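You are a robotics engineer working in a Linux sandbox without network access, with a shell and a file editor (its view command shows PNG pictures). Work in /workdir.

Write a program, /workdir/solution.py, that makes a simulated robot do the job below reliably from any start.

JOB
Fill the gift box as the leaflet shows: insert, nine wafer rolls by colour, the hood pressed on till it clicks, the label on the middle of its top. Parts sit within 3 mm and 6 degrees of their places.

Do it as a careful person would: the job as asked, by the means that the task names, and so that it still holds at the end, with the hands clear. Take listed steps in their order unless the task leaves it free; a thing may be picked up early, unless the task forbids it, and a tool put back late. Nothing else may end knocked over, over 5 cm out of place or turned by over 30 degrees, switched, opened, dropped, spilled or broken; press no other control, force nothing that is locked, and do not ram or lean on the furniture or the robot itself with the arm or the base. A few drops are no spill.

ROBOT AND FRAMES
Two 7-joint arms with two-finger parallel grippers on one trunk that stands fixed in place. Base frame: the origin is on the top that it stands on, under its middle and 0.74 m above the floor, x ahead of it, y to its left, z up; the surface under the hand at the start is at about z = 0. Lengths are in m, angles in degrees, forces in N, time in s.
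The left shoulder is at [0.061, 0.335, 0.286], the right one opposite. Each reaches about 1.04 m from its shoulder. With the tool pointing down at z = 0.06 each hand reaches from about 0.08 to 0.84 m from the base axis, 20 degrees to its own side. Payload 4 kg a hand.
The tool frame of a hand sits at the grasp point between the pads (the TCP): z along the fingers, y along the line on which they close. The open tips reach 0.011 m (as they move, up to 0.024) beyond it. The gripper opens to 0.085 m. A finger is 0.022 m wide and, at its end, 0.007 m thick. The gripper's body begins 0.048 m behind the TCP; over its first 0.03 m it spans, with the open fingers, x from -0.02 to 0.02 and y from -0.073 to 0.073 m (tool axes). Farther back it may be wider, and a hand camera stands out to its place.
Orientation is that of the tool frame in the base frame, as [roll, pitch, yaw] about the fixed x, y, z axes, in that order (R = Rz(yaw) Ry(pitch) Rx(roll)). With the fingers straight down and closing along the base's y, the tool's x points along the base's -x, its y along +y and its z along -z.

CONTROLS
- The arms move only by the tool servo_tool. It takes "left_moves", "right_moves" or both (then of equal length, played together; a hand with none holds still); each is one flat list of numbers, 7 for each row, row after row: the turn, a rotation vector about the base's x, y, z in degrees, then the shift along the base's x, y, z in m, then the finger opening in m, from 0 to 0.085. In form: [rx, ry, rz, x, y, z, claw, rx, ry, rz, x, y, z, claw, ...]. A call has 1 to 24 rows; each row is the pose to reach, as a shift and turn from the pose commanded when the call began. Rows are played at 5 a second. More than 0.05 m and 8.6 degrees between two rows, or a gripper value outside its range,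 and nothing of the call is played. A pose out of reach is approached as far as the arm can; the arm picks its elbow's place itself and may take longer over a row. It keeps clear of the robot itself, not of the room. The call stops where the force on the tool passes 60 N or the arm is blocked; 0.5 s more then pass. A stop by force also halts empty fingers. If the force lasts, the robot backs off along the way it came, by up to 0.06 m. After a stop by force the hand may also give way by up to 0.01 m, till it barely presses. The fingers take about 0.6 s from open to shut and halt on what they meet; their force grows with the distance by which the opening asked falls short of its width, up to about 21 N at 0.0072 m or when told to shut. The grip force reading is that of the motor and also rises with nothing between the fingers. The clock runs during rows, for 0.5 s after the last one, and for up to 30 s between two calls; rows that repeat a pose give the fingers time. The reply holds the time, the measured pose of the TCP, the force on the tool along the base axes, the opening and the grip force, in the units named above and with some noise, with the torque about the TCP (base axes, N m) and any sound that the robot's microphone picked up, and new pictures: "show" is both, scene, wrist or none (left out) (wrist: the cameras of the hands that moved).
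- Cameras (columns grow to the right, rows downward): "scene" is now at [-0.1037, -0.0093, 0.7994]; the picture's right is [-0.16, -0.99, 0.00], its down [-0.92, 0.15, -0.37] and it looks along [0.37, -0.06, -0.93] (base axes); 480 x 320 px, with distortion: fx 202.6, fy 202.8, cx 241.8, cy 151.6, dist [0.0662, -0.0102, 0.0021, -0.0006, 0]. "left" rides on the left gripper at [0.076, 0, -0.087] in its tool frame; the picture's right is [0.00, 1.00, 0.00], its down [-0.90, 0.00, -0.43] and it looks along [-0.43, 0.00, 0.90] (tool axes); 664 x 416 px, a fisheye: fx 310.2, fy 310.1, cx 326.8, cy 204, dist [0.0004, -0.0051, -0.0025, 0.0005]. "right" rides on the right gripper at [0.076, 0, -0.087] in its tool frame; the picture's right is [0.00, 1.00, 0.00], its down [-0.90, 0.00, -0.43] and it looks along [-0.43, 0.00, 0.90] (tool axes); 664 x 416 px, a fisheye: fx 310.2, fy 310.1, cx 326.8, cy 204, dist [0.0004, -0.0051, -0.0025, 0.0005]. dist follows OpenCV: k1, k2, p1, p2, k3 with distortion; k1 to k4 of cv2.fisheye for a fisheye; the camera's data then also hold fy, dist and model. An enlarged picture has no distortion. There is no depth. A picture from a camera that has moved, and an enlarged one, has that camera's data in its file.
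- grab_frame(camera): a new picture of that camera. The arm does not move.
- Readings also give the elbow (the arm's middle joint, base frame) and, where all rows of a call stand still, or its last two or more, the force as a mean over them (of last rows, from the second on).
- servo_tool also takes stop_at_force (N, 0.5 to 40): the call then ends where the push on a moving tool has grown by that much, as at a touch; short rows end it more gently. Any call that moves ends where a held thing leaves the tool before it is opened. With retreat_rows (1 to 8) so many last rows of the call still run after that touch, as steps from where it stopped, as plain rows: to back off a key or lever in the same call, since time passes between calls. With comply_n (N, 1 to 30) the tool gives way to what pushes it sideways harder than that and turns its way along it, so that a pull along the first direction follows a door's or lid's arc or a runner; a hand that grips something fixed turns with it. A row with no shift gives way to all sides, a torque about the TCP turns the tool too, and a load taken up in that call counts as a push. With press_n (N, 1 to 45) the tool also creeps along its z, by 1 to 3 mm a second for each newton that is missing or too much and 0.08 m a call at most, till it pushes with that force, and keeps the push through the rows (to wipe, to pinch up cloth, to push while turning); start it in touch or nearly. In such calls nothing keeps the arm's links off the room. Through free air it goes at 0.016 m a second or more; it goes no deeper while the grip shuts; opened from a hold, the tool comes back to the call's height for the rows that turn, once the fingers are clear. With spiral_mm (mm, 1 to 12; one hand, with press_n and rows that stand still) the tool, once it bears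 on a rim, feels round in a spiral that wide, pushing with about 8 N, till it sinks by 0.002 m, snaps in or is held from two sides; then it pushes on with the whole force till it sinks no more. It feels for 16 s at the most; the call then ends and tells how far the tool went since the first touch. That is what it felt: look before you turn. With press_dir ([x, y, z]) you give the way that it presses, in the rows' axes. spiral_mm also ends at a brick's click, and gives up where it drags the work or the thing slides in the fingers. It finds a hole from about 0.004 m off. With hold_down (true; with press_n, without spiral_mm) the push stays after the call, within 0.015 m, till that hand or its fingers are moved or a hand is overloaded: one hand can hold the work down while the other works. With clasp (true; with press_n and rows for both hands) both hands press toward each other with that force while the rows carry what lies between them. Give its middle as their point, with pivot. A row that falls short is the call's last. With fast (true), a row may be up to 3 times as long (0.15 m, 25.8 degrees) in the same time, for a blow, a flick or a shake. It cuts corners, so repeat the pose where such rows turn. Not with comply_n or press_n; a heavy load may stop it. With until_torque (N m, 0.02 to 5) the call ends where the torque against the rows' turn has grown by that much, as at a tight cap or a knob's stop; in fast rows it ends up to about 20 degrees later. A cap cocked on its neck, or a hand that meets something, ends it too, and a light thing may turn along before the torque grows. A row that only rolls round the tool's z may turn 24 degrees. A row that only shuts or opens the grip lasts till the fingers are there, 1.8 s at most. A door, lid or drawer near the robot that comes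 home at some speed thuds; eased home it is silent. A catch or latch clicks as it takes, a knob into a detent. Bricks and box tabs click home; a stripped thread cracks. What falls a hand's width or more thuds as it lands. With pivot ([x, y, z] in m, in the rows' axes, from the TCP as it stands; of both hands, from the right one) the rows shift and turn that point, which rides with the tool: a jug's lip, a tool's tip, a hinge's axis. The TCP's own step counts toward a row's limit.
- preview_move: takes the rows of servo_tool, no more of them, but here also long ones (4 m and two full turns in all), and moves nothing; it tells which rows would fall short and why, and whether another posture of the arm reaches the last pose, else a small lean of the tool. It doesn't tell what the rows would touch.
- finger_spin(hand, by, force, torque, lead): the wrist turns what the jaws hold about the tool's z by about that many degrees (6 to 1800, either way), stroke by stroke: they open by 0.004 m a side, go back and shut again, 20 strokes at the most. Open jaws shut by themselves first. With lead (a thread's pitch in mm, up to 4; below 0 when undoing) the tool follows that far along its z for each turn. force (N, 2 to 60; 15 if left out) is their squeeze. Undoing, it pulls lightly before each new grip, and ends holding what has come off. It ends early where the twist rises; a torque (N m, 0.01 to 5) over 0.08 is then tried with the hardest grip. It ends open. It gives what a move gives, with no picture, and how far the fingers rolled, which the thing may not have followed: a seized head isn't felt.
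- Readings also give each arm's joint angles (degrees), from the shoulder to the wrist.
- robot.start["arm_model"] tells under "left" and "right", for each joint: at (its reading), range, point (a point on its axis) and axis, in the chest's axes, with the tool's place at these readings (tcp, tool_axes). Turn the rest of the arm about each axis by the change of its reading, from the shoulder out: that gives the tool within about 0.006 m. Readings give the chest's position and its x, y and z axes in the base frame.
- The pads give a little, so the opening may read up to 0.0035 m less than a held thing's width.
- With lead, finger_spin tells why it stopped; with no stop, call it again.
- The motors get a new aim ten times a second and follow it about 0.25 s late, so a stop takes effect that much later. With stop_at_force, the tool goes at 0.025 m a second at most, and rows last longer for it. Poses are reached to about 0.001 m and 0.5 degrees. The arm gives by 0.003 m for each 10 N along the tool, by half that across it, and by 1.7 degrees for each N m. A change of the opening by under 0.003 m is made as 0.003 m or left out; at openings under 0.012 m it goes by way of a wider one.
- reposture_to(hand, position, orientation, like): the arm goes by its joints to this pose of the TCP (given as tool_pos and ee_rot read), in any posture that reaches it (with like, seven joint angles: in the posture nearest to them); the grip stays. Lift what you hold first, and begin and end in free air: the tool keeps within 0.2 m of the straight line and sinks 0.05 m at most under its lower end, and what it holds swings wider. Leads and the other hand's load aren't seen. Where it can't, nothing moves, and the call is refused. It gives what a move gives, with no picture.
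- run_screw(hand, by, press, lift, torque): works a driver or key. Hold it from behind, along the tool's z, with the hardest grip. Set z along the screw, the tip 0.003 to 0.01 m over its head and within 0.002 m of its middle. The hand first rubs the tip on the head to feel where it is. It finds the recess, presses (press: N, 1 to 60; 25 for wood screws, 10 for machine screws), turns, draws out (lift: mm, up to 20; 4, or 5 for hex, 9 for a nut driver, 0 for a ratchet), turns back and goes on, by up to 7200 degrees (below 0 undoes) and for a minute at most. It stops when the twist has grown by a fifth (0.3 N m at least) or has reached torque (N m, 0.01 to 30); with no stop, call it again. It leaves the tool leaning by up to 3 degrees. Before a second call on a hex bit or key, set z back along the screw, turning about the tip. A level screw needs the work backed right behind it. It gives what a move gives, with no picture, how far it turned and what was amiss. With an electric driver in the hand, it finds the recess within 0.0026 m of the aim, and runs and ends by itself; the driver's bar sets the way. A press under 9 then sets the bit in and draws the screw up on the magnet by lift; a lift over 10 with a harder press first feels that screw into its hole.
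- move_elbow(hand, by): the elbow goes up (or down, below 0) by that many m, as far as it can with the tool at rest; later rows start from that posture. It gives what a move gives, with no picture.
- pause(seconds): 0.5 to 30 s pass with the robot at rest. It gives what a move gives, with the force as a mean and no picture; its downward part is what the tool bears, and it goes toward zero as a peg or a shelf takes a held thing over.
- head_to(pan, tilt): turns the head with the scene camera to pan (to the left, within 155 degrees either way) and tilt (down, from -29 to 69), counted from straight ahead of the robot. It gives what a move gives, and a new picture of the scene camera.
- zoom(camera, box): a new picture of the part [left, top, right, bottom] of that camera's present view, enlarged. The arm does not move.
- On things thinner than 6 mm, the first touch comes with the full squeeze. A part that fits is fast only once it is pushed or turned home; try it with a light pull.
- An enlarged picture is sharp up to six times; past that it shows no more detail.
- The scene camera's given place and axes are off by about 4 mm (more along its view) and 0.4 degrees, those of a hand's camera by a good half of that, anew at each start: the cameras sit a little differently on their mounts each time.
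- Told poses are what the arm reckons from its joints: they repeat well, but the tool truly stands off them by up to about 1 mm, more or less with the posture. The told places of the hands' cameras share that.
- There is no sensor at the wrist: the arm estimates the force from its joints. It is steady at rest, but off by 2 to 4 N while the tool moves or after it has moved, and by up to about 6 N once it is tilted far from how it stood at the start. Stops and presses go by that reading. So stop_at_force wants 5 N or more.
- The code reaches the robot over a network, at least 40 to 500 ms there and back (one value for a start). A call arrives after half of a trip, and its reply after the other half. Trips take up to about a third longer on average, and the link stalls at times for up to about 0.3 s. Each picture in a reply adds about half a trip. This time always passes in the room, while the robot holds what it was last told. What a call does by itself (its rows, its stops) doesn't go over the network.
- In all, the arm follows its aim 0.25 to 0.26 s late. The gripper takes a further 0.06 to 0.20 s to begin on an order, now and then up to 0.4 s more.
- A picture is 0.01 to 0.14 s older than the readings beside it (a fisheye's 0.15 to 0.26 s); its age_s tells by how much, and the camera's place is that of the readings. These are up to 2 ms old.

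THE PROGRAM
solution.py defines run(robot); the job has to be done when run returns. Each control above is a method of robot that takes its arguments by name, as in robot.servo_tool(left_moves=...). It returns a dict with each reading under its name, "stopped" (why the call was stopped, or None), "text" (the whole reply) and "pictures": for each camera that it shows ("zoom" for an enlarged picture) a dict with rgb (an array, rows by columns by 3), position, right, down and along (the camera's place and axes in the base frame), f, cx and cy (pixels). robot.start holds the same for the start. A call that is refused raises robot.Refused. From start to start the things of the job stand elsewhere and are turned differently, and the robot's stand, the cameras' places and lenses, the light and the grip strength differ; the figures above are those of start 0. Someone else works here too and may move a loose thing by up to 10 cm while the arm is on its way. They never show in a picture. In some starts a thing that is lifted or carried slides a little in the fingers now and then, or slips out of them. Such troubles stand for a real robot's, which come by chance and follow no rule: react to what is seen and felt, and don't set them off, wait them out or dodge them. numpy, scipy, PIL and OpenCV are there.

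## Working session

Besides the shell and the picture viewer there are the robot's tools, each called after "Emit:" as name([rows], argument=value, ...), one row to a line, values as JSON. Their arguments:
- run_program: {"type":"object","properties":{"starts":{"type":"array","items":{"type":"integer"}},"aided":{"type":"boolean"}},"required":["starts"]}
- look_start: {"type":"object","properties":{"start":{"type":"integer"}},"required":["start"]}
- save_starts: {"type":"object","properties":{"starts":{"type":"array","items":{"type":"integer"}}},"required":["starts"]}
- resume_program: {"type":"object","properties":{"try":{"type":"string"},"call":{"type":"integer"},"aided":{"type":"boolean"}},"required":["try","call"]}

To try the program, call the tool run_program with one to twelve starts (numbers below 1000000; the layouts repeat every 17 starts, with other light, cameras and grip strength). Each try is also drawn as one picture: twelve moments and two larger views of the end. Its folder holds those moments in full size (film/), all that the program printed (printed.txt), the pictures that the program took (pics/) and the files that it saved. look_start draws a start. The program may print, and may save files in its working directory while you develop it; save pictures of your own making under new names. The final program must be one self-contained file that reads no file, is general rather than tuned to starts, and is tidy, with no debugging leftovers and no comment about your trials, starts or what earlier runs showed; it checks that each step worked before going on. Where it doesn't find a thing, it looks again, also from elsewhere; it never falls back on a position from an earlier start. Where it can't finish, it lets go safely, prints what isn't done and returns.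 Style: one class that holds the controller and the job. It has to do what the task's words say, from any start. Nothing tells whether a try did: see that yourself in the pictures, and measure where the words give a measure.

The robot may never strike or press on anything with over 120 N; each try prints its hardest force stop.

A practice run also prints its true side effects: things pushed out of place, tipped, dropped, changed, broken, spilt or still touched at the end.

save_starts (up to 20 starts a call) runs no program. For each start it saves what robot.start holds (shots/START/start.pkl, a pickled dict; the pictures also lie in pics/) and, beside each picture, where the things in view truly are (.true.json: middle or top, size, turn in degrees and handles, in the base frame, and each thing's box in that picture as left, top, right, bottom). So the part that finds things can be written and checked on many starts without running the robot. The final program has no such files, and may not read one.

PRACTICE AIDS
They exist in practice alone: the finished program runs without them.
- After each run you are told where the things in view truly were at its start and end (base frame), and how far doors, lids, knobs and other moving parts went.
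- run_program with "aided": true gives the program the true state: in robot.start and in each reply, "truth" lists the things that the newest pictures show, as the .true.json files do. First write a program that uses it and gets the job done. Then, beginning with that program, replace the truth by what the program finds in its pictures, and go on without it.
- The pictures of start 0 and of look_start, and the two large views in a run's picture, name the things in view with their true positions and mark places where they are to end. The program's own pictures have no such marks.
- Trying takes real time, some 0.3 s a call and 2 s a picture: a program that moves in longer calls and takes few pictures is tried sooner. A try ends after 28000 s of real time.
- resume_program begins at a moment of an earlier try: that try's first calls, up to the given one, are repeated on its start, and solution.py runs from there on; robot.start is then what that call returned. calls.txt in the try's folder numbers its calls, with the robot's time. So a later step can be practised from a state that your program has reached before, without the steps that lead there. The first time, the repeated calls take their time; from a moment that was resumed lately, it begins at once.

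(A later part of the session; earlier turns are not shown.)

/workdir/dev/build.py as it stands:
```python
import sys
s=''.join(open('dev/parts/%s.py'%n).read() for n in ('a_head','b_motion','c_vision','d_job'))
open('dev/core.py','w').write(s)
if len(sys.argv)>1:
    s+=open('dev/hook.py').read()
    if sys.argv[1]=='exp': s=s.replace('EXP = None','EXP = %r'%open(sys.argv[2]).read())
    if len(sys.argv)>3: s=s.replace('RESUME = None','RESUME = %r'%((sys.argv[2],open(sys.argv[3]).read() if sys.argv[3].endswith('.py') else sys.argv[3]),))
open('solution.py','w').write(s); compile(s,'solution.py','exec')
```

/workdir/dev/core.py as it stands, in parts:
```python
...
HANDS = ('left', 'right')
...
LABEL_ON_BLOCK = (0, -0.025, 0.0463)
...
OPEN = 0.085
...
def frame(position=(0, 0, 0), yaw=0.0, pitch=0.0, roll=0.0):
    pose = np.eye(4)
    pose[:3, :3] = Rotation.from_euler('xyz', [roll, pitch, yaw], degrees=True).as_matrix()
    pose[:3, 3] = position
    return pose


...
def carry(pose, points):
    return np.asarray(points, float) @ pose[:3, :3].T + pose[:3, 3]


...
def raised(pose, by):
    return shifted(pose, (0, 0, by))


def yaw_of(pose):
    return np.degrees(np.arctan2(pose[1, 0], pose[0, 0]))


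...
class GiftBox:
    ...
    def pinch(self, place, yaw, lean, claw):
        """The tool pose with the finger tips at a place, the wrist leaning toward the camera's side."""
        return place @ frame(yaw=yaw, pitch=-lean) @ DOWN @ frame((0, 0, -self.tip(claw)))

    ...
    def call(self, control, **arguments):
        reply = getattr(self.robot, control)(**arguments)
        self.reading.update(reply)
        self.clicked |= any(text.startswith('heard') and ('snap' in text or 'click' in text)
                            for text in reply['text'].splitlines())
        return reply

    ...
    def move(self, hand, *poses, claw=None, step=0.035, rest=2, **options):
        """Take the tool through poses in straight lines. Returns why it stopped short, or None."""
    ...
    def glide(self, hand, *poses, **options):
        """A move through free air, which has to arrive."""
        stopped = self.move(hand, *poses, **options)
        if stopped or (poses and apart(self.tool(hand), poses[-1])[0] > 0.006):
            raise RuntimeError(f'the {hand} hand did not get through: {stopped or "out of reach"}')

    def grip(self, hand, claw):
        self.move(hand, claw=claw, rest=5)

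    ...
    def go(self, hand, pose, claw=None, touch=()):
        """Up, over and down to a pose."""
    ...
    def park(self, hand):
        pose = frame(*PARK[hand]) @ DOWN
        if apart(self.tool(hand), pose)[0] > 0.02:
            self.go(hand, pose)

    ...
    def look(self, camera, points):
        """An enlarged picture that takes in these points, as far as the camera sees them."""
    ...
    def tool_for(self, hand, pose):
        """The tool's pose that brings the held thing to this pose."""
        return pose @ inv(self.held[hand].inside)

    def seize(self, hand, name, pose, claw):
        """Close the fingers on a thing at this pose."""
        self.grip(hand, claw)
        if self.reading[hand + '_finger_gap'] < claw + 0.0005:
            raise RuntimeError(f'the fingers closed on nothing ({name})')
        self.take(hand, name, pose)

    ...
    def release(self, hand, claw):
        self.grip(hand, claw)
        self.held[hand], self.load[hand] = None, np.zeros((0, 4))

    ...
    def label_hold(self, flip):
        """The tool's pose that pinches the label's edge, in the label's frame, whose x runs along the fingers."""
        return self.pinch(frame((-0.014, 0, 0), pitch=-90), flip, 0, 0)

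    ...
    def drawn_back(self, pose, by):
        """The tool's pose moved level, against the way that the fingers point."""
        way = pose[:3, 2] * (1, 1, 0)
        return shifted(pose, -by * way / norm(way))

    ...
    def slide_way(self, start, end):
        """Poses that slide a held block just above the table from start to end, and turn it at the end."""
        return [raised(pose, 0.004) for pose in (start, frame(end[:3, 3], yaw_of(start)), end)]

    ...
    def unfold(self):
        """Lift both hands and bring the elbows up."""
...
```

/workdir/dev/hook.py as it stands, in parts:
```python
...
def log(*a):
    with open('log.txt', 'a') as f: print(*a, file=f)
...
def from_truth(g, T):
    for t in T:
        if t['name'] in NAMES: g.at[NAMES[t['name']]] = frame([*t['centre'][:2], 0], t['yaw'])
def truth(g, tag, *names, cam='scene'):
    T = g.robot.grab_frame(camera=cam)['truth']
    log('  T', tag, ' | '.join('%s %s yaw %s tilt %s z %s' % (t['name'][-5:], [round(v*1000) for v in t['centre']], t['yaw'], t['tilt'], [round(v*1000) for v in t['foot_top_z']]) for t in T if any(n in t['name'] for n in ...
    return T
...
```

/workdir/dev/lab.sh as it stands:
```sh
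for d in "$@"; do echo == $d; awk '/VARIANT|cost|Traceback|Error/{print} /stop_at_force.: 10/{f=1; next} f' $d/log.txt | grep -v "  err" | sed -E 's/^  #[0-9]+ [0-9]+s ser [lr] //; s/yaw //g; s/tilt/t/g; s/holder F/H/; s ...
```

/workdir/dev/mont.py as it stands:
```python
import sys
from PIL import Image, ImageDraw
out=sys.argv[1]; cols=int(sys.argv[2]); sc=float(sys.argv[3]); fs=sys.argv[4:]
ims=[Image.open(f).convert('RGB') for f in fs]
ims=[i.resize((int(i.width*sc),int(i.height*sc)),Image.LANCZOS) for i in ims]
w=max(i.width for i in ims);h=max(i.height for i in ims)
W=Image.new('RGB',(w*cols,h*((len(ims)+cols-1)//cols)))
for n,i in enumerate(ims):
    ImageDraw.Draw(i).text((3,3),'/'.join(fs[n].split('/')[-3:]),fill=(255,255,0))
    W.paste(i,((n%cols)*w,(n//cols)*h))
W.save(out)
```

View /tmp/m.png

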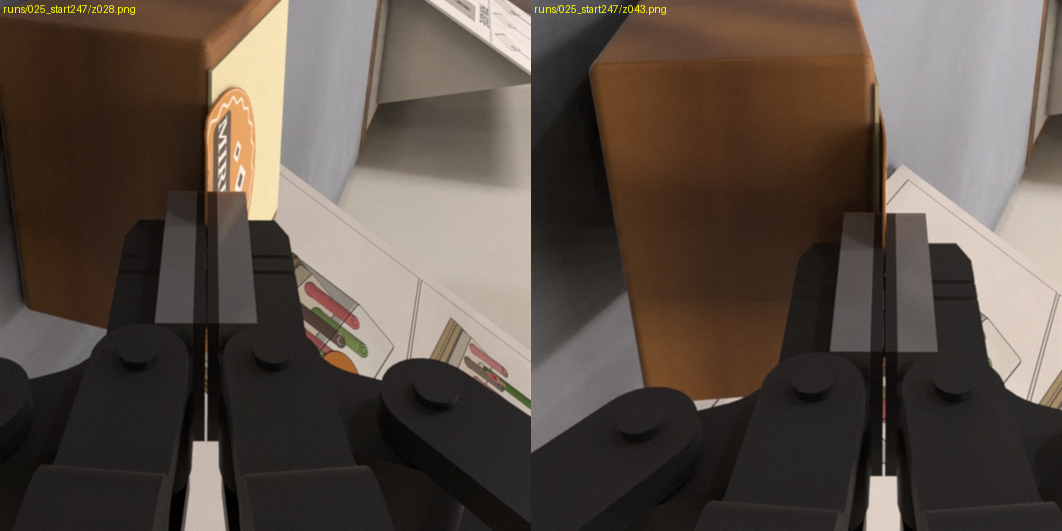

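```bash
cd /workdir
cat > dev/e5.py <<'EOF'
V = {9:('deep',0,20,.003), 111:('deep',1,0,.005), 179:('roll',1,20,.014), 77:('roll',1,0,.0075)}
way, keep, tilt, out = V[K]; log('VARIANT', V[K])
g.homes = {}
g.unfold()
g.call('head_to', pan=0, tilt=60)
from_truth(g, g.robot.start['truth'])
for h in HANDS: g.park(h)
T = truth(g, 'start', 'label'); from_truth(g, T)
lab = [t for t in T if t['name']=='gift label'][0]
home = g.at['block'] = frame((*lab['centre'][:2], 0), yaw_of(g.at['block'])) @ frame((0,.025,0))
holder, hand, flip = 'left', 'right', -90
hold = g.pinch(frame((0, -.004, 0.02)), -90, 12, .07)
up = .04 if keep else 0
spot = home @ frame(yaw=105)
g.go(holder, raised(home@hold, .05), OPEN); g.glide(holder, home@hold, step=.01); g.seize(holder, 'block', home, .06); del g.at['block']
g.glide(holder, *[g.tool_for(holder, p) for p in g.slide_way(home, spot)+[raised(spot, up)]], step=.012)
if not keep: g.release(holder, OPEN); g.park(holder)
T = truth(g, 'turned', 'label'); lab = [t for t in T if t['name']=='gift label'][0]
spot = frame((*lab['centre'][:2], lab['centre'][2]-.0463), lab['yaw']) @ frame((0,.025,0))
H = spot @ frame(LABEL_ON_BLOCK, 90) @ frame((-0.008, 0, 0.0005))
grasp = H @ frame(pitch=tilt) @ frame((.022-out, 0, 0)) @ g.label_hold(flip)
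g.go(hand, g.drawn_back(grasp, .04), .014)
g.glide(hand, g.drawn_back(grasp, .02), step=.015); g.move(hand, grasp, step=.005, stop_at_force=10)
g.grip(hand, 0)
def report(tag):
    r = g.reading; log('   holder F', r[holder+'_contact_force'], r[holder+'_ft_torque'])
    truth(g, tag, 'label')
def pic(cam='scene'):
    g.table_tone[cam] = np.zeros(3, np.float32); g.look(cam, carry(spot@frame(LABEL_ON_BLOCK), list(product((-.03,.03),(-.03,.03),(-.01,.03)))))
report('shut'); pic(hand)
if way == 'roll':
    for a in (4, 8, 12, 18, 24, 32, 24, 16, 8, 0, -8, -16):
        g.move(hand, grasp @ frame(yaw=a), step=.002, rest=3); report('roll %d' % a)
    pic(hand); g.move(hand, grasp, step=.002, rest=3); report('back')
for i in (1, 2): g.move(hand, raised(grasp, .004*i), step=.002); report('lift')
pic(hand)
EOF
python dev/build.py exp dev/e5.py
```

```text
(no output)
```

Emit:
run_program(starts=[9,111,179,77], aided=true)

```text
start 9: the program ran to its end; ended at 73 s after 33 calls; force stops 0; side effects: gift label block is still touched; gift label is still touched; picture: runs/029_start9/film.png
truly, at the start (base frame, m): gift box base middle [0.311, -0.084, 0.01], turned -28.0 degrees; holed insert middle [0.245, 0.183, 0.015], turned 78.0 degrees; pink wafer roll middle [0.265, -0.268, 0.048], turned -90.0 degrees; pink wafer roll middle [0.265, -0.32, 0.048], turned -90.0 degrees; pink wafer roll middle [0.265, -0.372, 0.048], turned -90.0 degrees; pink wafer roll middle [0.315, -0.268, 0.048], turned -90.0 degrees; chocolate wafer roll middle [0.315, -0.32, 0.048], turned -90.0 degrees; chocolate wafer roll middle [0.315, -0.372, 0.048], turned -90.0 degrees; green wafer roll middle [0.365, -0.268, 0.048], turned -90.0 degrees; green wafer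 roll middle [0.365, -0.32, 0.048], turned -90.0 degrees; green wafer roll middle [0.365, -0.372, 0.048], turned -90.0 degrees; gift label middle [0.448, 0.015, 0.046], turned -99.0 degrees; clear hood middle [0.35, 0.142, 0.043], turned -99.0 degrees; leaflet middle [0.644, -0.021, 0.133], turned -90.0 degrees; label block middle [0.474, 0.011, 0.023], turned -99.0 degrees; roll rack middle [0.315, -0.32, 0.015], turned -90.0 degrees
truly, at the end (base frame, m): gift box base middle [0.311, -0.084, 0.01], turned -28.0 degrees; holed insert middle [0.245, 0.183, 0.015], turned 78.0 degrees; pink wafer roll middle [0.265, -0.268, 0.048], turned -90.0 degrees; pink wafer roll middle [0.265, -0.32, 0.048], turned -90.0 degrees; pink wafer roll middle [0.265, -0.372, 0.048], turned -90.0 degrees; pink wafer roll middle [0.315, -0.268, 0.048], turned -90.0 degrees; chocolate wafer roll middle [0.315, -0.32, 0.048], turned -90.0 degrees; chocolate wafer roll middle [0.315, -0.372, 0.048], turned -90.0 degrees; green wafer roll middle [0.365, -0.268, 0.048], turned -90.0 degrees; green wafer roll middle [0.365, -0.32, 0.048], turned -90.0 degrees; green wafer roll middle [0.365, -0.372, 0.048], turned -90.0 degrees; gift label middle [0.476, -0.012, 0.055], turned 6.0 degrees; clear hood middle [0.35, 0.142, 0.043], turned -99.0 degrees; label block middle [0.473, 0.01, 0.027], turned 6.0 degrees; leaflet middle [0.644, -0.021, 0.133], turned -90.0 degrees; roll rack middle [0.315, -0.32, 0.015], turned -90.0 degrees

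start 111: the program ran to its end; ended at 59 s after 28 calls; force stops 0; side effects: gift label block is still touched; gift label is still touched; picture: runs/029_start111/film.png
truly, at the start (base frame, m): gift box base middle [0.311, -0.084, 0.01], turned -28.0 degrees; holed insert middle [0.245, 0.183, 0.015], turned 78.0 degrees; pink wafer roll middle [0.265, -0.268, 0.048], turned -90.0 degrees; pink wafer roll middle [0.265, -0.32, 0.048], turned -90.0 degrees; pink wafer roll middle [0.265, -0.372, 0.048], turned -90.0 degrees; pink wafer roll middle [0.315, -0.268, 0.048], turned -90.0 degrees; chocolate wafer roll middle [0.315, -0.32, 0.048], turned -90.0 degrees; chocolate wafer roll middle [0.315, -0.372, 0.048], turned -90.0 degrees; green wafer roll middle [0.365, -0.268, 0.048], turned -90.0 degrees; green wafer roll middle [0.365, -0.32, 0.048], turned -90.0 degrees; green wafer roll middle [0.365, -0.372, 0.048], turned -90.0 degrees; gift label middle [0.448, 0.015, 0.046], turned -99.0 degrees; clear hood middle [0.35, 0.142, 0.043], turned -99.0 degrees; leaflet middle [0.644, -0.021, 0.133], turned -90.0 degrees; label block middle [0.474, 0.011, 0.023], turned -99.0 degrees; roll rack middle [0.315, -0.32, 0.015], turned -90.0 degrees
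truly, at the end (base frame, m): gift box base middle [0.311, -0.084, 0.01], turned -28.0 degrees; holed insert middle [0.245, 0.183, 0.015], turned 78.0 degrees; pink wafer roll middle [0.265, -0.268, 0.048], turned -90.0 degrees; pink wafer roll middle [0.265, -0.32, 0.048], turned -90.0 degrees; pink wafer roll middle [0.265, -0.372, 0.048], turned -90.0 degrees; pink wafer roll middle [0.315, -0.268, 0.048], turned -90.0 degrees; chocolate wafer roll middle [0.315, -0.32, 0.048], turned -90.0 degrees; chocolate wafer roll middle [0.315, -0.372, 0.048], turned -90.0 degrees; green wafer roll middle [0.365, -0.268, 0.048], turned -90.0 degrees; green wafer roll middle [0.365, -0.32, 0.048], turned -90.0 degrees; green wafer roll middle [0.365, -0.372, 0.048], turned -90.0 degrees; gift label middle [0.474, -0.013, 0.092], turned 6.0 degrees; clear hood middle [0.35, 0.142, 0.043], turned -99.0 degrees; label block middle [0.472, 0.011, 0.067], turned 6.0 degrees; leaflet middle [0.644, -0.021, 0.133], turned -90.0 degrees; roll rack middle [0.315, -0.32, 0.015], turned -90.0 degrees

start 179: the program ran to its end; ended at 77 s after 55 calls; force stops 0; side effects: gift label block is still touched; gift label is still touched; picture: runs/029_start179/film.png
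truly, at the start (base frame, m): gift box base middle [0.311, -0.085, 0.01], turned -28.0 degrees; holed insert middle [0.245, 0.183, 0.015], turned 78.0 degrees; pink wafer roll middle [0.265, -0.268, 0.048], turned -90.0 degrees; pink wafer roll middle [0.265, -0.32, 0.048], turned -90.0 degrees; pink wafer roll middle [0.265, -0.372, 0.048], turned -90.0 degrees; pink wafer roll middle [0.315, -0.268, 0.048], turned -90.0 degrees; chocolate wafer roll middle [0.315, -0.32, 0.048], turned -90.0 degrees; chocolate wafer roll middle [0.315, -0.372, 0.048], turned -90.0 degrees; green wafer roll middle [0.365, -0.268, 0.048], turned -90.0 degrees; green wafer roll middle [0.365, -0.32, 0.048], turned -90.0 degrees; green wafer roll middle [0.365, -0.372, 0.048], turned -90.0 degrees; gift label middle [0.448, 0.015, 0.046], turned -100.0 degrees; clear hood middle [0.35, 0.142, 0.043], turned -99.0 degrees; label block middle [0.474, 0.011, 0.023], turned -100.0 degrees; leaflet middle [0.644, -0.022, 0.133], turned -90.0 degrees; roll rack middle [0.315, -0.32, 0.015], turned -90.0 degrees
truly, at the end (base frame, m): gift box base middle [0.311, -0.085, 0.01], turned -28.0 degrees; holed insert middle [0.245, 0.183, 0.015], turned 78.0 degrees; pink wafer roll middle [0.265, -0.268, 0.048], turned -90.0 degrees; pink wafer roll middle [0.265, -0.32, 0.048], turned -90.0 degrees; pink wafer roll middle [0.265, -0.372, 0.048], turned -90.0 degrees; pink wafer roll middle [0.315, -0.268, 0.048], turned -90.0 degrees; chocolate wafer roll middle [0.315, -0.32, 0.048], turned -90.0 degrees; chocolate wafer roll middle [0.315, -0.372, 0.048], turned -90.0 degrees; green wafer roll middle [0.365, -0.268, 0.048], turned -90.0 degrees; green wafer roll middle [0.365, -0.32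, 0.048], turned -90.0 degrees; green wafer roll middle [0.365, -0.372, 0.048], turned -90.0 degrees; gift label middle [0.474, -0.012, 0.095], turned 6.0 degrees; clear hood middle [0.35, 0.142, 0.043], turned -99.0 degrees; label block middle [0.473, 0.011, 0.067], turned 5.0 degrees; leaflet middle [0.644, -0.022, 0.133], turned -90.0 degrees; roll rack middle [0.315, -0.32, 0.015], turned -90.0 degrees

start 77: the program ran to its end; ended at 79 s after 55 calls; force stops 0; side effects: gift label block is still touched; gift label is still touched; picture: runs/029_start77/film.png
truly, at the start (base frame, m): gift box base middle [0.311, -0.084, 0.01], turned -28.0 degrees; holed insert middle [0.245, 0.183, 0.015], turned 78.0 degrees; pink wafer roll middle [0.265, -0.268, 0.048], turned -90.0 degrees; pink wafer roll middle [0.265, -0.32, 0.048], turned -90.0 degrees; pink wafer roll middle [0.265, -0.372, 0.048], turned -90.0 degrees; pink wafer roll middle [0.315, -0.268, 0.048], turned -90.0 degrees; chocolate wafer roll middle [0.315, -0.32, 0.048], turned -90.0 degrees; chocolate wafer roll middle [0.315, -0.372, 0.048], turned -90.0 degrees; green wafer roll middle [0.365, -0.268, 0.048], turned -90.0 degrees; green wafer roll middle [0.365, -0.32, 0.048], turned -90.0 degrees; green wafer roll middle [0.365, -0.372, 0.048], turned -90.0 degrees; gift label middle [0.448, 0.015, 0.046], turned -99.0 degrees; clear hood middle [0.35, 0.142, 0.043], turned -99.0 degrees; label block middle [0.474, 0.011, 0.023], turned -99.0 degrees; leaflet middle [0.644, -0.021, 0.133], turned -90.0 degrees; roll rack middle [0.315, -0.32, 0.015], turned -90.0 degrees
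truly, at the end (base frame, m): gift box base middle [0.311, -0.084, 0.01], turned -28.0 degrees; holed insert middle [0.245, 0.183, 0.015], turned 78.0 degrees; pink wafer roll middle [0.265, -0.268, 0.048], turned -90.0 degrees; pink wafer roll middle [0.265, -0.32, 0.048], turned -90.0 degrees; pink wafer roll middle [0.265, -0.372, 0.048], turned -90.0 degrees; pink wafer roll middle [0.315, -0.268, 0.048], turned -90.0 degrees; chocolate wafer roll middle [0.315, -0.32, 0.048], turned -90.0 degrees; chocolate wafer roll middle [0.315, -0.372, 0.048], turned -90.0 degrees; green wafer roll middle [0.365, -0.268, 0.048], turned -90.0 degrees; green wafer roll middle [0.365, -0.32, 0.048], turned -90.0 degrees; green wafer roll middle [0.365, -0.372, 0.048], turned -90.0 degrees; gift label middle [0.476, -0.017, 0.104], turned 8.0 degrees; clear hood middle [0.35, 0.142, 0.043], turned -99.0 degrees; label block middle [0.473, 0.012, 0.063], turned 6.0 degrees; leaflet middle [0.644, -0.021, 0.133], turned -90.0 degrees; roll rack middle [0.315, -0.32, 0.015], turned -90.0 degrees
```

```bash
cd /workdir; bash dev/lab.sh runs/029_start* | cut -c1-200
```

```text
== runs/029_start111
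 VARIANT ('deep' 1 0 0.005) [477.8 -41.9 86.2] F [-0.9 1.5 -0.5] g 0.4 15.6 H [1.1 -0.2 -1.8] [-0.09 0.39 -0.32] T shut label [474 -13 86] 5.0 t 0 z [86 87] | block [472 12 63] 5.0 t 0 z [40 86]
 [478.2 -42.6 89.1] F [0.4 0.9 -6.7] g 0.4 15.8 H [-0.5 0.3 3.3] [-0.09 0.37 -0.52] T lift label [475 -14 89] 6.0 t 1 z [89 90] | block [473 12 65] 6.0 t 1 z [42 89]
 [477.3 -41.2 93.6] F [1.7 1.7 -9.1] g 0.8 16.3 H [-1.6 -1.1 6.1] [-0.13 0.32 -0.32] T lift label [474 -13 92] 6.0 t 6 z [90 94] | block [472 11 67] 6.0 t 6 z [41 93]
== runs/029_start179
 VARIANT ('roll' 1 20 0.014) [476.8 -49.8 96.8] F [-1.2 1.9 -1.8] g 0.3 16.8 H [0.1 1.9 0.0] [-0.12 0.02 0.0] T shut label [474 -13 88] 5.0 t 0 z [84 92] | block [472 12 63] 5.0 t 0 z [40 86]
 [476.7 -50.0 96.8] F [-3.7 1.4 -1.0] g 1.3 18.1 H [0.8 1.7 0.8] [-0.38 0.45 0.08] T roll 4 label [474 -13 88] 5.0 t 0 z [84 93] | block [472 12 63] 5.0 t 0 z [40 86]
 [476.8 -49.9 96.7] F [-3.8 0.7 -1.5] g 2.4 19.0 H [1.1 0.8 0.6] [-0.24 0.44 0.03] T roll 8 label [474 -13 88] 5.0 t 0 z [83 94] | block [472 12 63] 5.0 t 0 z [40 86]
 [477.2 -50.3 96.6] F [-1.8 1.4 -1.9] g 3.5 20.3 H [0.0 0.5 1.1] [-0.13 0.43 -0.22] T roll 12 label [474 -13 88] 5.0 t 0 z [83 94] | block [472 12 63] 5.0 t 0 z [40 86]
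 [477.1 -50.3 97.1] F [-2.3 1.5 -0.9] g 5.1 22.7 H [-0.2 1.0 0.0] [-0.17 0.38 -0.1] T roll 18 label [474 -13 89] 5.0 t 0 z [83 95] | block [472 12 63] 5.0 t 0 z [40 86]
 [477.3 -50.4 97.1] F [-0.4 1.8 -1.2] g 6.7 23.9 H [-0.7 1.0 -0.1] [-0.16 0.41 -0.04] T roll 24 label [474 -13 89] 5.0 t 0 z [82 96] | block [472 12 63] 5.0 t 0 z [40 86]
 [477.5 -50.3 97.1] F [-0.9 1.0 -1.3] g 8.8 23.7 H [-0.9 0.6 -0.2] [-0.05 0.17 -0.16] T roll 32 label [474 -13 90] 5.0 t 0 z [82 97] | block [472 12 63] 5.0 t 0 z [40 86]
 [477.5 -50.1 96.8] F [-2.3 1.0 -1.7] g 6.7 23.2 H [0.6 0.2 0.6] [0.01 0.3 -0.08] T roll 24 label [474 -13 89] 5.0 t 0 z [82 96] | block [472 12 63] 5.0 t 0 z [40 86]
 [477.3 -49.9 96.6] F [-2.8 1.7 -1.9] g 4.8 21.5 H [0.5 0.5 -0.2] [-0.13 0.21 -0.06] T roll 16 label [474 -13 88] 5.0 t 0 z [82 95] | block [472 12 63] 5.0 t 0 z [40 86]
 [477.0 -49.9 96.7] F [-2.3 1.2 -1.5] g 2.9 18.9 H [1.0 0.3 0.2] [0.06 0.25 -0.08] T roll 8 label [474 -13 88] 5.0 t 0 z [83 94] | block [472 12 63] 5.0 t 0 z [40 86]
 [476.7 -49.9 96.3] F [-1.8 1.9 -1.6] g 0.3 16.7 H [-0.2 -0.3 0.5] [0.14 0.12 -0.09] T roll 0 label [475 -13 88] 5.0 t 0 z [83 92] | block [472 12 63] 5.0 t 0 z [40 86]
 [476.8 -50.0 96.8] F [-1.7 0.3 -0.5] g 0.3 17.0 H [0.2 -0.2 -0.5] [-0.05 0.09 0.05] T roll -8 label [473 -14 91] 8.0 t 23 z [82 101] | block [472 12 63] 5.0 t 0 z [40 86]
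 [477.5 -50.4 96.5] F [-1.8 0.3 -0.9] g 0.3 16.2 H [-0.1 -0.2 -0.4] [-0.06 0.08 0.05] T roll -16 label [473 -18 95] 11.0 t 42 z [80 109] | block [472 12 63] 5.0 t 0 z [40 86]
 [476.6 -49.9 96.5] F [-3.1 0.9 -2.4] g 0.3 17.2 H [0.1 -0.7 0.8] [0.03 0.14 0.09] T back label [474 -13 88] 6.0 t 0 z [84 92] | block [472 12 63] 5.0 t 0 z [40 86]
 [477.0 -49.9 99.8] F [-2.0 1.7 -6.9] g 0.3 17.0 H [0.2 -1.5 5.0] [0.09 0.06 -0.03] T lift label [475 -13 91] 6.0 t 1 z [87 96] | block [473 12 65] 5.0 t 1 z [42 89]
 [476.5 -48.6 103.5] F [-2.1 2.9 -8.8] g 0.3 16.9 H [0.8 -3.1 5.3] [0.06 0.19 -0.01] T lift label [474 -12 95] 6.0 t 6 z [90 99] | block [472 11 67] 5.0 t 6 z [41 93]
== runs/029_start77
 VARIANT ('roll' 1 0 0.0075) [479.4 -45.3 86.5] F [0.3 2.1 0.4] g 0.5 18.5 H [1.6 0.7 0.1] [-0.22 0.28 -0.3] T shut label [476 -14 87] 6.0 t 0 z [86 87] | block [473 12 63] 6.0 t 0 z [40 86]
 [479.3 -45.2 86.5] F [-0.1 2.7 1.2] g 1.3 19.8 H [2.1 0.7 0.4] [-0.1 0.58 -0.26] T roll 4 label [476 -14 87] 6.0 t 1 z [85 88] | block [473 12 63] 6.0 t 1 z [40 86]
 [479.1 -45.5 86.5] F [-0.6 2.8 0.5] g 2.7 21.0 H [3.0 0.6 0.6] [-0.18 0.64 -0.14] T roll 8 label [475 -14 87] 6.0 t 0 z [84 90] | block [473 12 63] 6.0 t 0 z [40 86]
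 [478.7 -45.4 86.0] F [-1.3 3.0 -0.7] g 4.0 22.2 H [2.9 0.6 0.0] [-0.08 0.74 -0.13] T roll 12 label [475 -14 87] 6.0 t 0 z [83 91] | block [472 12 63] 6.0 t 0 z [40 86]
 [479.4 -45.2 87.0] F [0.2 2.2 -0.1] g 0.5 18.8 H [1.4 1.2 -0.7] [-0.21 0.15 -0.13] T roll 18 label [479 -22 99] 8.0 t 65 z [80 118] | block [473 12 63] 6.0 t 1 z [40 86]
 [479.4 -45.5 86.2] F [-0.2 0.4 1.5] g 0.5 18.7 H [1.4 1.3 -0.5] [-0.22 0.13 -0.14] T roll 24 label [480 -24 98] 8.0 t 73 z [77 119] | block [473 12 63] 6.0 t 1 z [39 86]
 [479.5 -46.0 86.9] F [-1.2 1.8 0.4] g 0.5 18.9 H [1.4 1.3 -0.6] [-0.22 0.11 -0.14] T roll 32 label [481 -25 97] 8.0 t 77 z [74 119] | block [473 12 63] 6.0 t 1 z [40 86]
 [479.5 -45.3 86.5] F [-0.8 0.5 1.2] g 0.5 18.4 H [1.3 1.3 -0.4] [-0.23 0.11 -0.12] T roll 24 label [480 -24 98] 8.0 t 72 z [77 119] | block [473 12 63] 6.0 t 1 z [40 86]
 [479.4 -45.4 86.4] F [0.4 1.9 0.1] g 0.5 19.1 H [1.6 1.4 -0.6] [-0.26 0.15 -0.15] T roll 16 label [478 -20 98] 8.0 t 58 z [80 116] | block [473 12 63] 6.0 t 1 z [39 86]
 [479.3 -45.1 86.4] F [-0.3 0.7 1.9] g 0.5 18.5 H [1.4 0.9 -0.5] [-0.22 0.12 -0.12] T roll 8 label [477 -18 98] 8.0 t 47 z [84 112] | block [473 12 63] 6.0 t 1 z [40 86]
 [479.4 -45.4 86.3] F [-1.2 1.9 2.2] g 0.5 18.3 H [1.4 1.0 -0.5] [-0.25 0.13 -0.15] T roll 0 label [476 -19 98] 8.0 t 45 z [86 110] | block [473 12 63] 6.0 t 1 z [40 86]
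 [479.1 -45.4 86.6] F [-0.3 2.5 1.1] g 0.5 18.9 H [1.4 1.0 -0.3] [-0.25 0.12 -0.15] T roll -8 label [475 -18 97] 7.0 t 44 z [84 111] | block [473 12 63] 6.0 t 1 z [40 86]
 [479.0 -45.5 86.3] F [0.7 2.1 0.0] g 0.5 19.1 H [1.4 1.2 -0.6] [-0.25 0.13 -0.15] T roll -16 label [474 -20 97] 7.0 t 51 z [80 113] | block [473 12 63] 6.0 t 1 z [40 86]
 [479.0 -45.4 86.4] F [-2.0 1.3 1.0] g 0.5 18.7 H [1.4 0.9 -0.5] [-0.22 0.12 -0.14] T back label [476 -18 97] 8.0 t 40 z [86 108] | block [473 12 63] 6.0 t 1 z [40 86]
 [478.7 -45.3 90.1] F [-0.9 2.5 1.1] g 0.5 19.2 H [1.3 1.0 -0.5] [-0.22 0.09 -0.15] T lift label [476 -17 100] 8.0 t 38 z [90 111] | block [473 12 63] 6.0 t 1 z [40 86]
 [478.8 -45.1 94.0] F [-1.0 1.7 -0.4] g 0.5 19.1 H [1.3 1.1 -0.4] [-0.24 0.11 -0.13] T lift label [476 -17 104] 8.0 t 37 z [94 114] | block [473 12 63] 6.0 t 1 z [40 86]
== runs/029_start9
 VARIANT ('deep' 0 20 0.003) [477.5 -39.9 52.8] F [-1.6 1.4 -0.3] g 1.5 15.2 H [-0.2 2.1 0.1] [-0.26 0.01 0.06] T shut label [475 -13 48] 6.0 t 0 z [44 53] | block [473 13 23] 6.0 t 0 z [0 46]
 [477.6 -39.4 56.8] F [-1.2 2.1 -1.4] g 1.1 14.9 H [-0.2 2.1 0.1] [-0.25 0.02 0.07] T lift label [476 -12 52] 5.0 t 4 z [48 57] | block [473 11 25] 5.0 t 4 z [0 50]
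 [477.6 -39.5 60.5] F [-1.5 3.1 -1.3] g 0.9 14.8 H [-0.2 2.2 0.2] [-0.26 0.03 0.09] T lift label [476 -12 55] 6.0 t 8 z [50 61] | block [473 10 27] 6.0 t 8 z [0 53]
```

```bash
cd /workdir
python - <<'EOF'
s=open('/workdir/dev/e5.py').read()
s=s.replace("V = {9:('deep',0,20,.003), 111:('deep',1,0,.005), 179:('roll',1,20,.014), 77:('roll',1,0,.0075)}","V = {9:(1,1,20,.008), 111:(1,1,20,.0105), 179:(-1,1,20,.014)}")
s=s.replace("up = .04 if keep else 0","up = 0")
i=s.index("report('shut')")
s=s[:i]+'''report('shut')
for a in (14, -14, 22, -22, 30, -30, 40, -40):
    p = raised(grasp @ frame(yaw=a*way), .003)
    g.move(hand, p, step=.002, rest=3); report('roll %d' % (a*way))
    if g.reading[hand+'_finger_gap'] < .001: break
g.move(hand, raised(p, .008), raised(grasp, .016), step=.004); report('lift')
g.call('pause', seconds=5); report('later')
pic(hand)
'''
open('/workdir/dev/e5.py','w').write(s)
EOF
python dev/build.py exp dev/e5.py
```

```text
(no output)
```

Emit:
run_program(starts=[9,111,179], aided=true)

```text
start 9: the program ran to its end; ended at 71 s after 32 calls; force stops 0; side effects: gift label block is still touched; gift label is still touched; picture: runs/030_start9/film.png
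truly, at the start (base frame, m): gift box base middle [0.311, -0.084, 0.01], turned -28.0 degrees; holed insert middle [0.245, 0.183, 0.015], turned 78.0 degrees; pink wafer roll middle [0.265, -0.268, 0.048], turned -90.0 degrees; pink wafer roll middle [0.265, -0.32, 0.048], turned -90.0 degrees; pink wafer roll middle [0.265, -0.372, 0.048], turned -90.0 degrees; pink wafer roll middle [0.315, -0.268, 0.048], turned -90.0 degrees; chocolate wafer roll middle [0.315, -0.32, 0.048], turned -90.0 degrees; chocolate wafer roll middle [0.315, -0.372, 0.048], turned -90.0 degrees; green wafer roll middle [0.365, -0.268, 0.048], turned -90.0 degrees; green wafer roll middle [0.365, -0.32, 0.048], turned -90.0 degrees; green wafer roll middle [0.365, -0.372, 0.048], turned -90.0 degrees; gift label middle [0.448, 0.015, 0.046], turned -99.0 degrees; clear hood middle [0.35, 0.142, 0.043], turned -99.0 degrees; leaflet middle [0.644, -0.021, 0.133], turned -90.0 degrees; label block middle [0.474, 0.011, 0.023], turned -99.0 degrees; roll rack middle [0.315, -0.32, 0.015], turned -90.0 degrees
truly, at the end (base frame, m): gift box base middle [0.311, -0.084, 0.01], turned -28.0 degrees; holed insert middle [0.245, 0.183, 0.015], turned 78.0 degrees; pink wafer roll middle [0.265, -0.268, 0.048], turned -90.0 degrees; pink wafer roll middle [0.265, -0.32, 0.048], turned -90.0 degrees; pink wafer roll middle [0.265, -0.372, 0.048], turned -90.0 degrees; pink wafer roll middle [0.315, -0.268, 0.048], turned -90.0 degrees; chocolate wafer roll middle [0.315, -0.32, 0.048], turned -90.0 degrees; chocolate wafer roll middle [0.315, -0.372, 0.048], turned -90.0 degrees; green wafer roll middle [0.365, -0.268, 0.048], turned -90.0 degrees; green wafer roll middle [0.365, -0.32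, 0.048], turned -90.0 degrees; green wafer roll middle [0.365, -0.372, 0.048], turned -90.0 degrees; gift label middle [0.476, -0.013, 0.06], turned 8.0 degrees; clear hood middle [0.35, 0.142, 0.043], turned -99.0 degrees; label block middle [0.473, 0.012, 0.023], turned 6.0 degrees; leaflet middle [0.644, -0.021, 0.133], turned -90.0 degrees; roll rack middle [0.315, -0.32, 0.015], turned -90.0 degrees

start 111: the program ran to its end; ended at 65 s after 29 calls; force stops 0; side effects: gift label block is still touched; gift label is still touched; picture: runs/030_start111/film.png
truly, at the start (base frame, m): gift box base middle [0.311, -0.084, 0.01], turned -28.0 degrees; holed insert middle [0.245, 0.183, 0.015], turned 78.0 degrees; pink wafer roll middle [0.265, -0.268, 0.048], turned -90.0 degrees; pink wafer roll middle [0.265, -0.32, 0.048], turned -90.0 degrees; pink wafer roll middle [0.265, -0.372, 0.048], turned -90.0 degrees; pink wafer roll middle [0.315, -0.268, 0.048], turned -90.0 degrees; chocolate wafer roll middle [0.315, -0.32, 0.048], turned -90.0 degrees; chocolate wafer roll middle [0.315, -0.372, 0.048], turned -90.0 degrees; green wafer roll middle [0.365, -0.268, 0.048], turned -90.0 degrees; green wafer roll middle [0.365, -0.32, 0.048], turned -90.0 degrees; green wafer roll middle [0.365, -0.372, 0.048], turned -90.0 degrees; gift label middle [0.448, 0.015, 0.046], turned -99.0 degrees; clear hood middle [0.35, 0.142, 0.043], turned -99.0 degrees; leaflet middle [0.644, -0.021, 0.133], turned -90.0 degrees; label block middle [0.474, 0.011, 0.023], turned -99.0 degrees; roll rack middle [0.315, -0.32, 0.015], turned -90.0 degrees
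truly, at the end (base frame, m): gift box base middle [0.311, -0.084, 0.01], turned -28.0 degrees; holed insert middle [0.245, 0.183, 0.015], turned 78.0 degrees; pink wafer roll middle [0.265, -0.268, 0.048], turned -90.0 degrees; pink wafer roll middle [0.265, -0.32, 0.048], turned -90.0 degrees; pink wafer roll middle [0.265, -0.372, 0.048], turned -90.0 degrees; pink wafer roll middle [0.315, -0.268, 0.048], turned -90.0 degrees; chocolate wafer roll middle [0.315, -0.32, 0.048], turned -90.0 degrees; chocolate wafer roll middle [0.315, -0.372, 0.048], turned -90.0 degrees; green wafer roll middle [0.365, -0.268, 0.048], turned -90.0 degrees; green wafer roll middle [0.365, -0.32, 0.048], turned -90.0 degrees; green wafer roll middle [0.365, -0.372, 0.048], turned -90.0 degrees; gift label middle [0.474, -0.015, 0.07], turned 6.0 degrees; clear hood middle [0.35, 0.142, 0.043], turned -99.0 degrees; label block middle [0.472, 0.012, 0.023], turned 6.0 degrees; leaflet middle [0.644, -0.021, 0.133], turned -90.0 degrees; roll rack middle [0.315, -0.32, 0.015], turned -90.0 degrees

start 179: the program ran to its end; ended at 64 s after 31 calls; force stops 0; side effects: gift label block is still touched; gift label is still touched; picture: runs/030_start179/film.png
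truly, at the start (base frame, m): gift box base middle [0.311, -0.085, 0.01], turned -28.0 degrees; holed insert middle [0.245, 0.183, 0.015], turned 78.0 degrees; pink wafer roll middle [0.265, -0.268, 0.048], turned -90.0 degrees; pink wafer roll middle [0.265, -0.32, 0.048], turned -90.0 degrees; pink wafer roll middle [0.265, -0.372, 0.048], turned -90.0 degrees; pink wafer roll middle [0.315, -0.268, 0.048], turned -90.0 degrees; chocolate wafer roll middle [0.315, -0.32, 0.048], turned -90.0 degrees; chocolate wafer roll middle [0.315, -0.372, 0.048], turned -90.0 degrees; green wafer roll middle [0.365, -0.268, 0.048], turned -90.0 degrees; green wafer roll middle [0.365, -0.32, 0.048], turned -90.0 degrees; green wafer roll middle [0.365, -0.372, 0.048], turned -90.0 degrees; gift label middle [0.448, 0.015, 0.046], turned -100.0 degrees; clear hood middle [0.35, 0.142, 0.043], turned -99.0 degrees; label block middle [0.474, 0.011, 0.023], turned -100.0 degrees; leaflet middle [0.644, -0.022, 0.133], turned -90.0 degrees; roll rack middle [0.315, -0.32, 0.015], turned -90.0 degrees
truly, at the end (base frame, m): gift box base middle [0.311, -0.085, 0.01], turned -28.0 degrees; holed insert middle [0.245, 0.183, 0.015], turned 78.0 degrees; pink wafer roll middle [0.265, -0.268, 0.048], turned -90.0 degrees; pink wafer roll middle [0.265, -0.32, 0.048], turned -90.0 degrees; pink wafer roll middle [0.265, -0.372, 0.048], turned -90.0 degrees; pink wafer roll middle [0.315, -0.268, 0.048], turned -90.0 degrees; chocolate wafer roll middle [0.315, -0.32, 0.048], turned -90.0 degrees; chocolate wafer roll middle [0.315, -0.372, 0.048], turned -90.0 degrees; green wafer roll middle [0.365, -0.268, 0.048], turned -90.0 degrees; green wafer roll middle [0.365, -0.32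, 0.048], turned -90.0 degrees; green wafer roll middle [0.365, -0.372, 0.048], turned -90.0 degrees; gift label middle [0.475, -0.014, 0.06], turned 5.0 degrees; clear hood middle [0.35, 0.142, 0.043], turned -99.0 degrees; label block middle [0.473, 0.012, 0.023], turned 5.0 degrees; leaflet middle [0.644, -0.022, 0.133], turned -90.0 degrees; roll rack middle [0.315, -0.32, 0.015], turned -90.0 degrees
```

```bash
cd /workdir; bash dev/lab.sh runs/030_start* | cut -c1-200
```

```text
== runs/030_start111
 VARIANT (1 1 20 0.0105) [478.4 -46.8 55.2] F [0.5 -0.5 -0.2] g 0.4 15.8 H [1.5 1.7 -0.1] [-0.29 0.39 -0.03] T shut label [475 -14 48] 6.0 t 0 z [44 53] | block [472 12 23] 6.0 t 0 z [0 46]
 [478.6 -46.9 59.3] F [-1.5 2.2 -0.6] g 0.4 16.2 H [0.2 1.3 0.0] [-0.25 0.26 -0.01] T roll 14 label [477 -15 57] 3.0 t 33 z [44 69] | block [472 12 23] 6.0 t 0 z [0 46]
 [478.2 -46.4 71.8] F [-2.5 1.7 -1.3] g 0.4 16.2 H [0.6 1.6 -0.6] [-0.26 0.25 -0.02] T lift label [474 -15 70] 7.0 t 33 z [60 80] | block [472 12 23] 6.0 t 0 z [0 46]
 #27 64s pau r [478.2 -46.4 71.7] F [-2.3 1.8 -1.2] g 0.4 15.7 {'seconds': 5} H [0.7 1.4 -0.5] [-0.25 0.27 -0.03] T later label [474 -15 71] 6.0 t 34 z [60 81] | block [472 12 23] 6.0 t 0 z [0 46]
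== runs/030_start179
 VARIANT (-1 1 20 0.014) [478.1 -50.0 56.2] F [-2.1 2.0 -1.8] g 0.3 16.9 H [-1.2 1.2 2.0] [-0.22 -0.06 0.08] T shut label [474 -14 48] 5.0 t 0 z [44 52] | block [472 12 23] 5.0 t 0 z [0 46]
 [478.8 -50.1 58.7] F [-1.3 1.8 -7.0] g 4.0 21.3 H [-2.0 0.5 4.6] [-0.32 -0.44 0.11] T roll -14 label [475 -14 51] 5.0 t 1 z [45 57] | block [473 11 25] 5.0 t 1 z [1 48]
 [477.5 -50.0 61.1] F [-2.4 1.1 -1.8] g 0.3 16.7 H [0.4 0.3 2.6] [0.23 0.13 -0.02] T roll 14 label [475 -14 52] 1.0 t 13 z [45 59] | block [473 12 23] 5.0 t 0 z [0 46]
 [478.2 -49.7 72.7] F [-2.1 2.4 -1.0] g 0.3 17.1 H [0.6 0.2 2.9] [0.22 0.11 -0.02] T lift label [474 -14 62] 5.0 t 14 z [55 69] | block [473 12 23] 5.0 t 0 z [0 46]
 #29 64s pau r [478.2 -49.7 72.6] F [-2.0 2.4 -1.0] g 0.3 17.2 {'seconds': 5} H [0.4 0.1 2.5] [0.21 0.11 -0.02] T later label [475 -14 60] 5.0 t 20 z [51 68] | block [473 12 23] 5.0 t 0 z [0 46]
== runs/030_start9
 VARIANT (1 1 20 0.008) [478.2 -44.9 54.1] F [-0.2 2.0 -1.4] g 0.4 14.1 H [-0.1 1.1 1.3] [-0.1 -0.08 0.02] T shut label [475 -13 48] 6.0 t 0 z [44 53] | block [473 12 23] 6.0 t 0 z [0 46]
 [478.1 -44.4 57.0] F [-0.2 2.4 -5.6] g 4.0 17.8 H [-1.1 0.8 3.5] [-0.15 0.12 -0.1] T roll 14 label [475 -13 53] 5.0 t 3 z [47 59] | block [473 11 25] 5.0 t 3 z [0 49]
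 [478.4 -43.9 57.4] F [-0.6 1.2 -0.3] g 0.4 13.8 H [0.4 -0.5 1.0] [0.04 -0.05 0.0] T roll -14 label [474 -13 53] 12.0 t 21 z [45 62] | block [473 12 24] 6.0 t 1 z [0 47]
 [478.5 -44.2 70.8] F [-0.8 -0.5 -1.9] g 0.4 13.6 H [-1.6 1.0 2.4] [0.07 -0.06 0.06] T lift label [476 -13 60] 8.0 t 20 z [52 69] | block [473 12 23] 6.0 t 1 z [0 47]
 #30 71s pau r [478.5 -44.2 70.8] F [-0.7 -0.5 -2.0] g 0.4 14.1 {'seconds': 5} H [-1.0 0.7 1.9] [0.03 0.13 0.05] T later label [476 -13 60] 8.0 t 20 z [52 69] | block [473 12 23] 6.0 t 1 z [0 47]
```

```bash
cd /workdir; python dev/mont.py /tmp/m.png 3 0.65 runs/030_start*/z0*.png runs/029_start77/z0*.png
```

```text
(no output)
```

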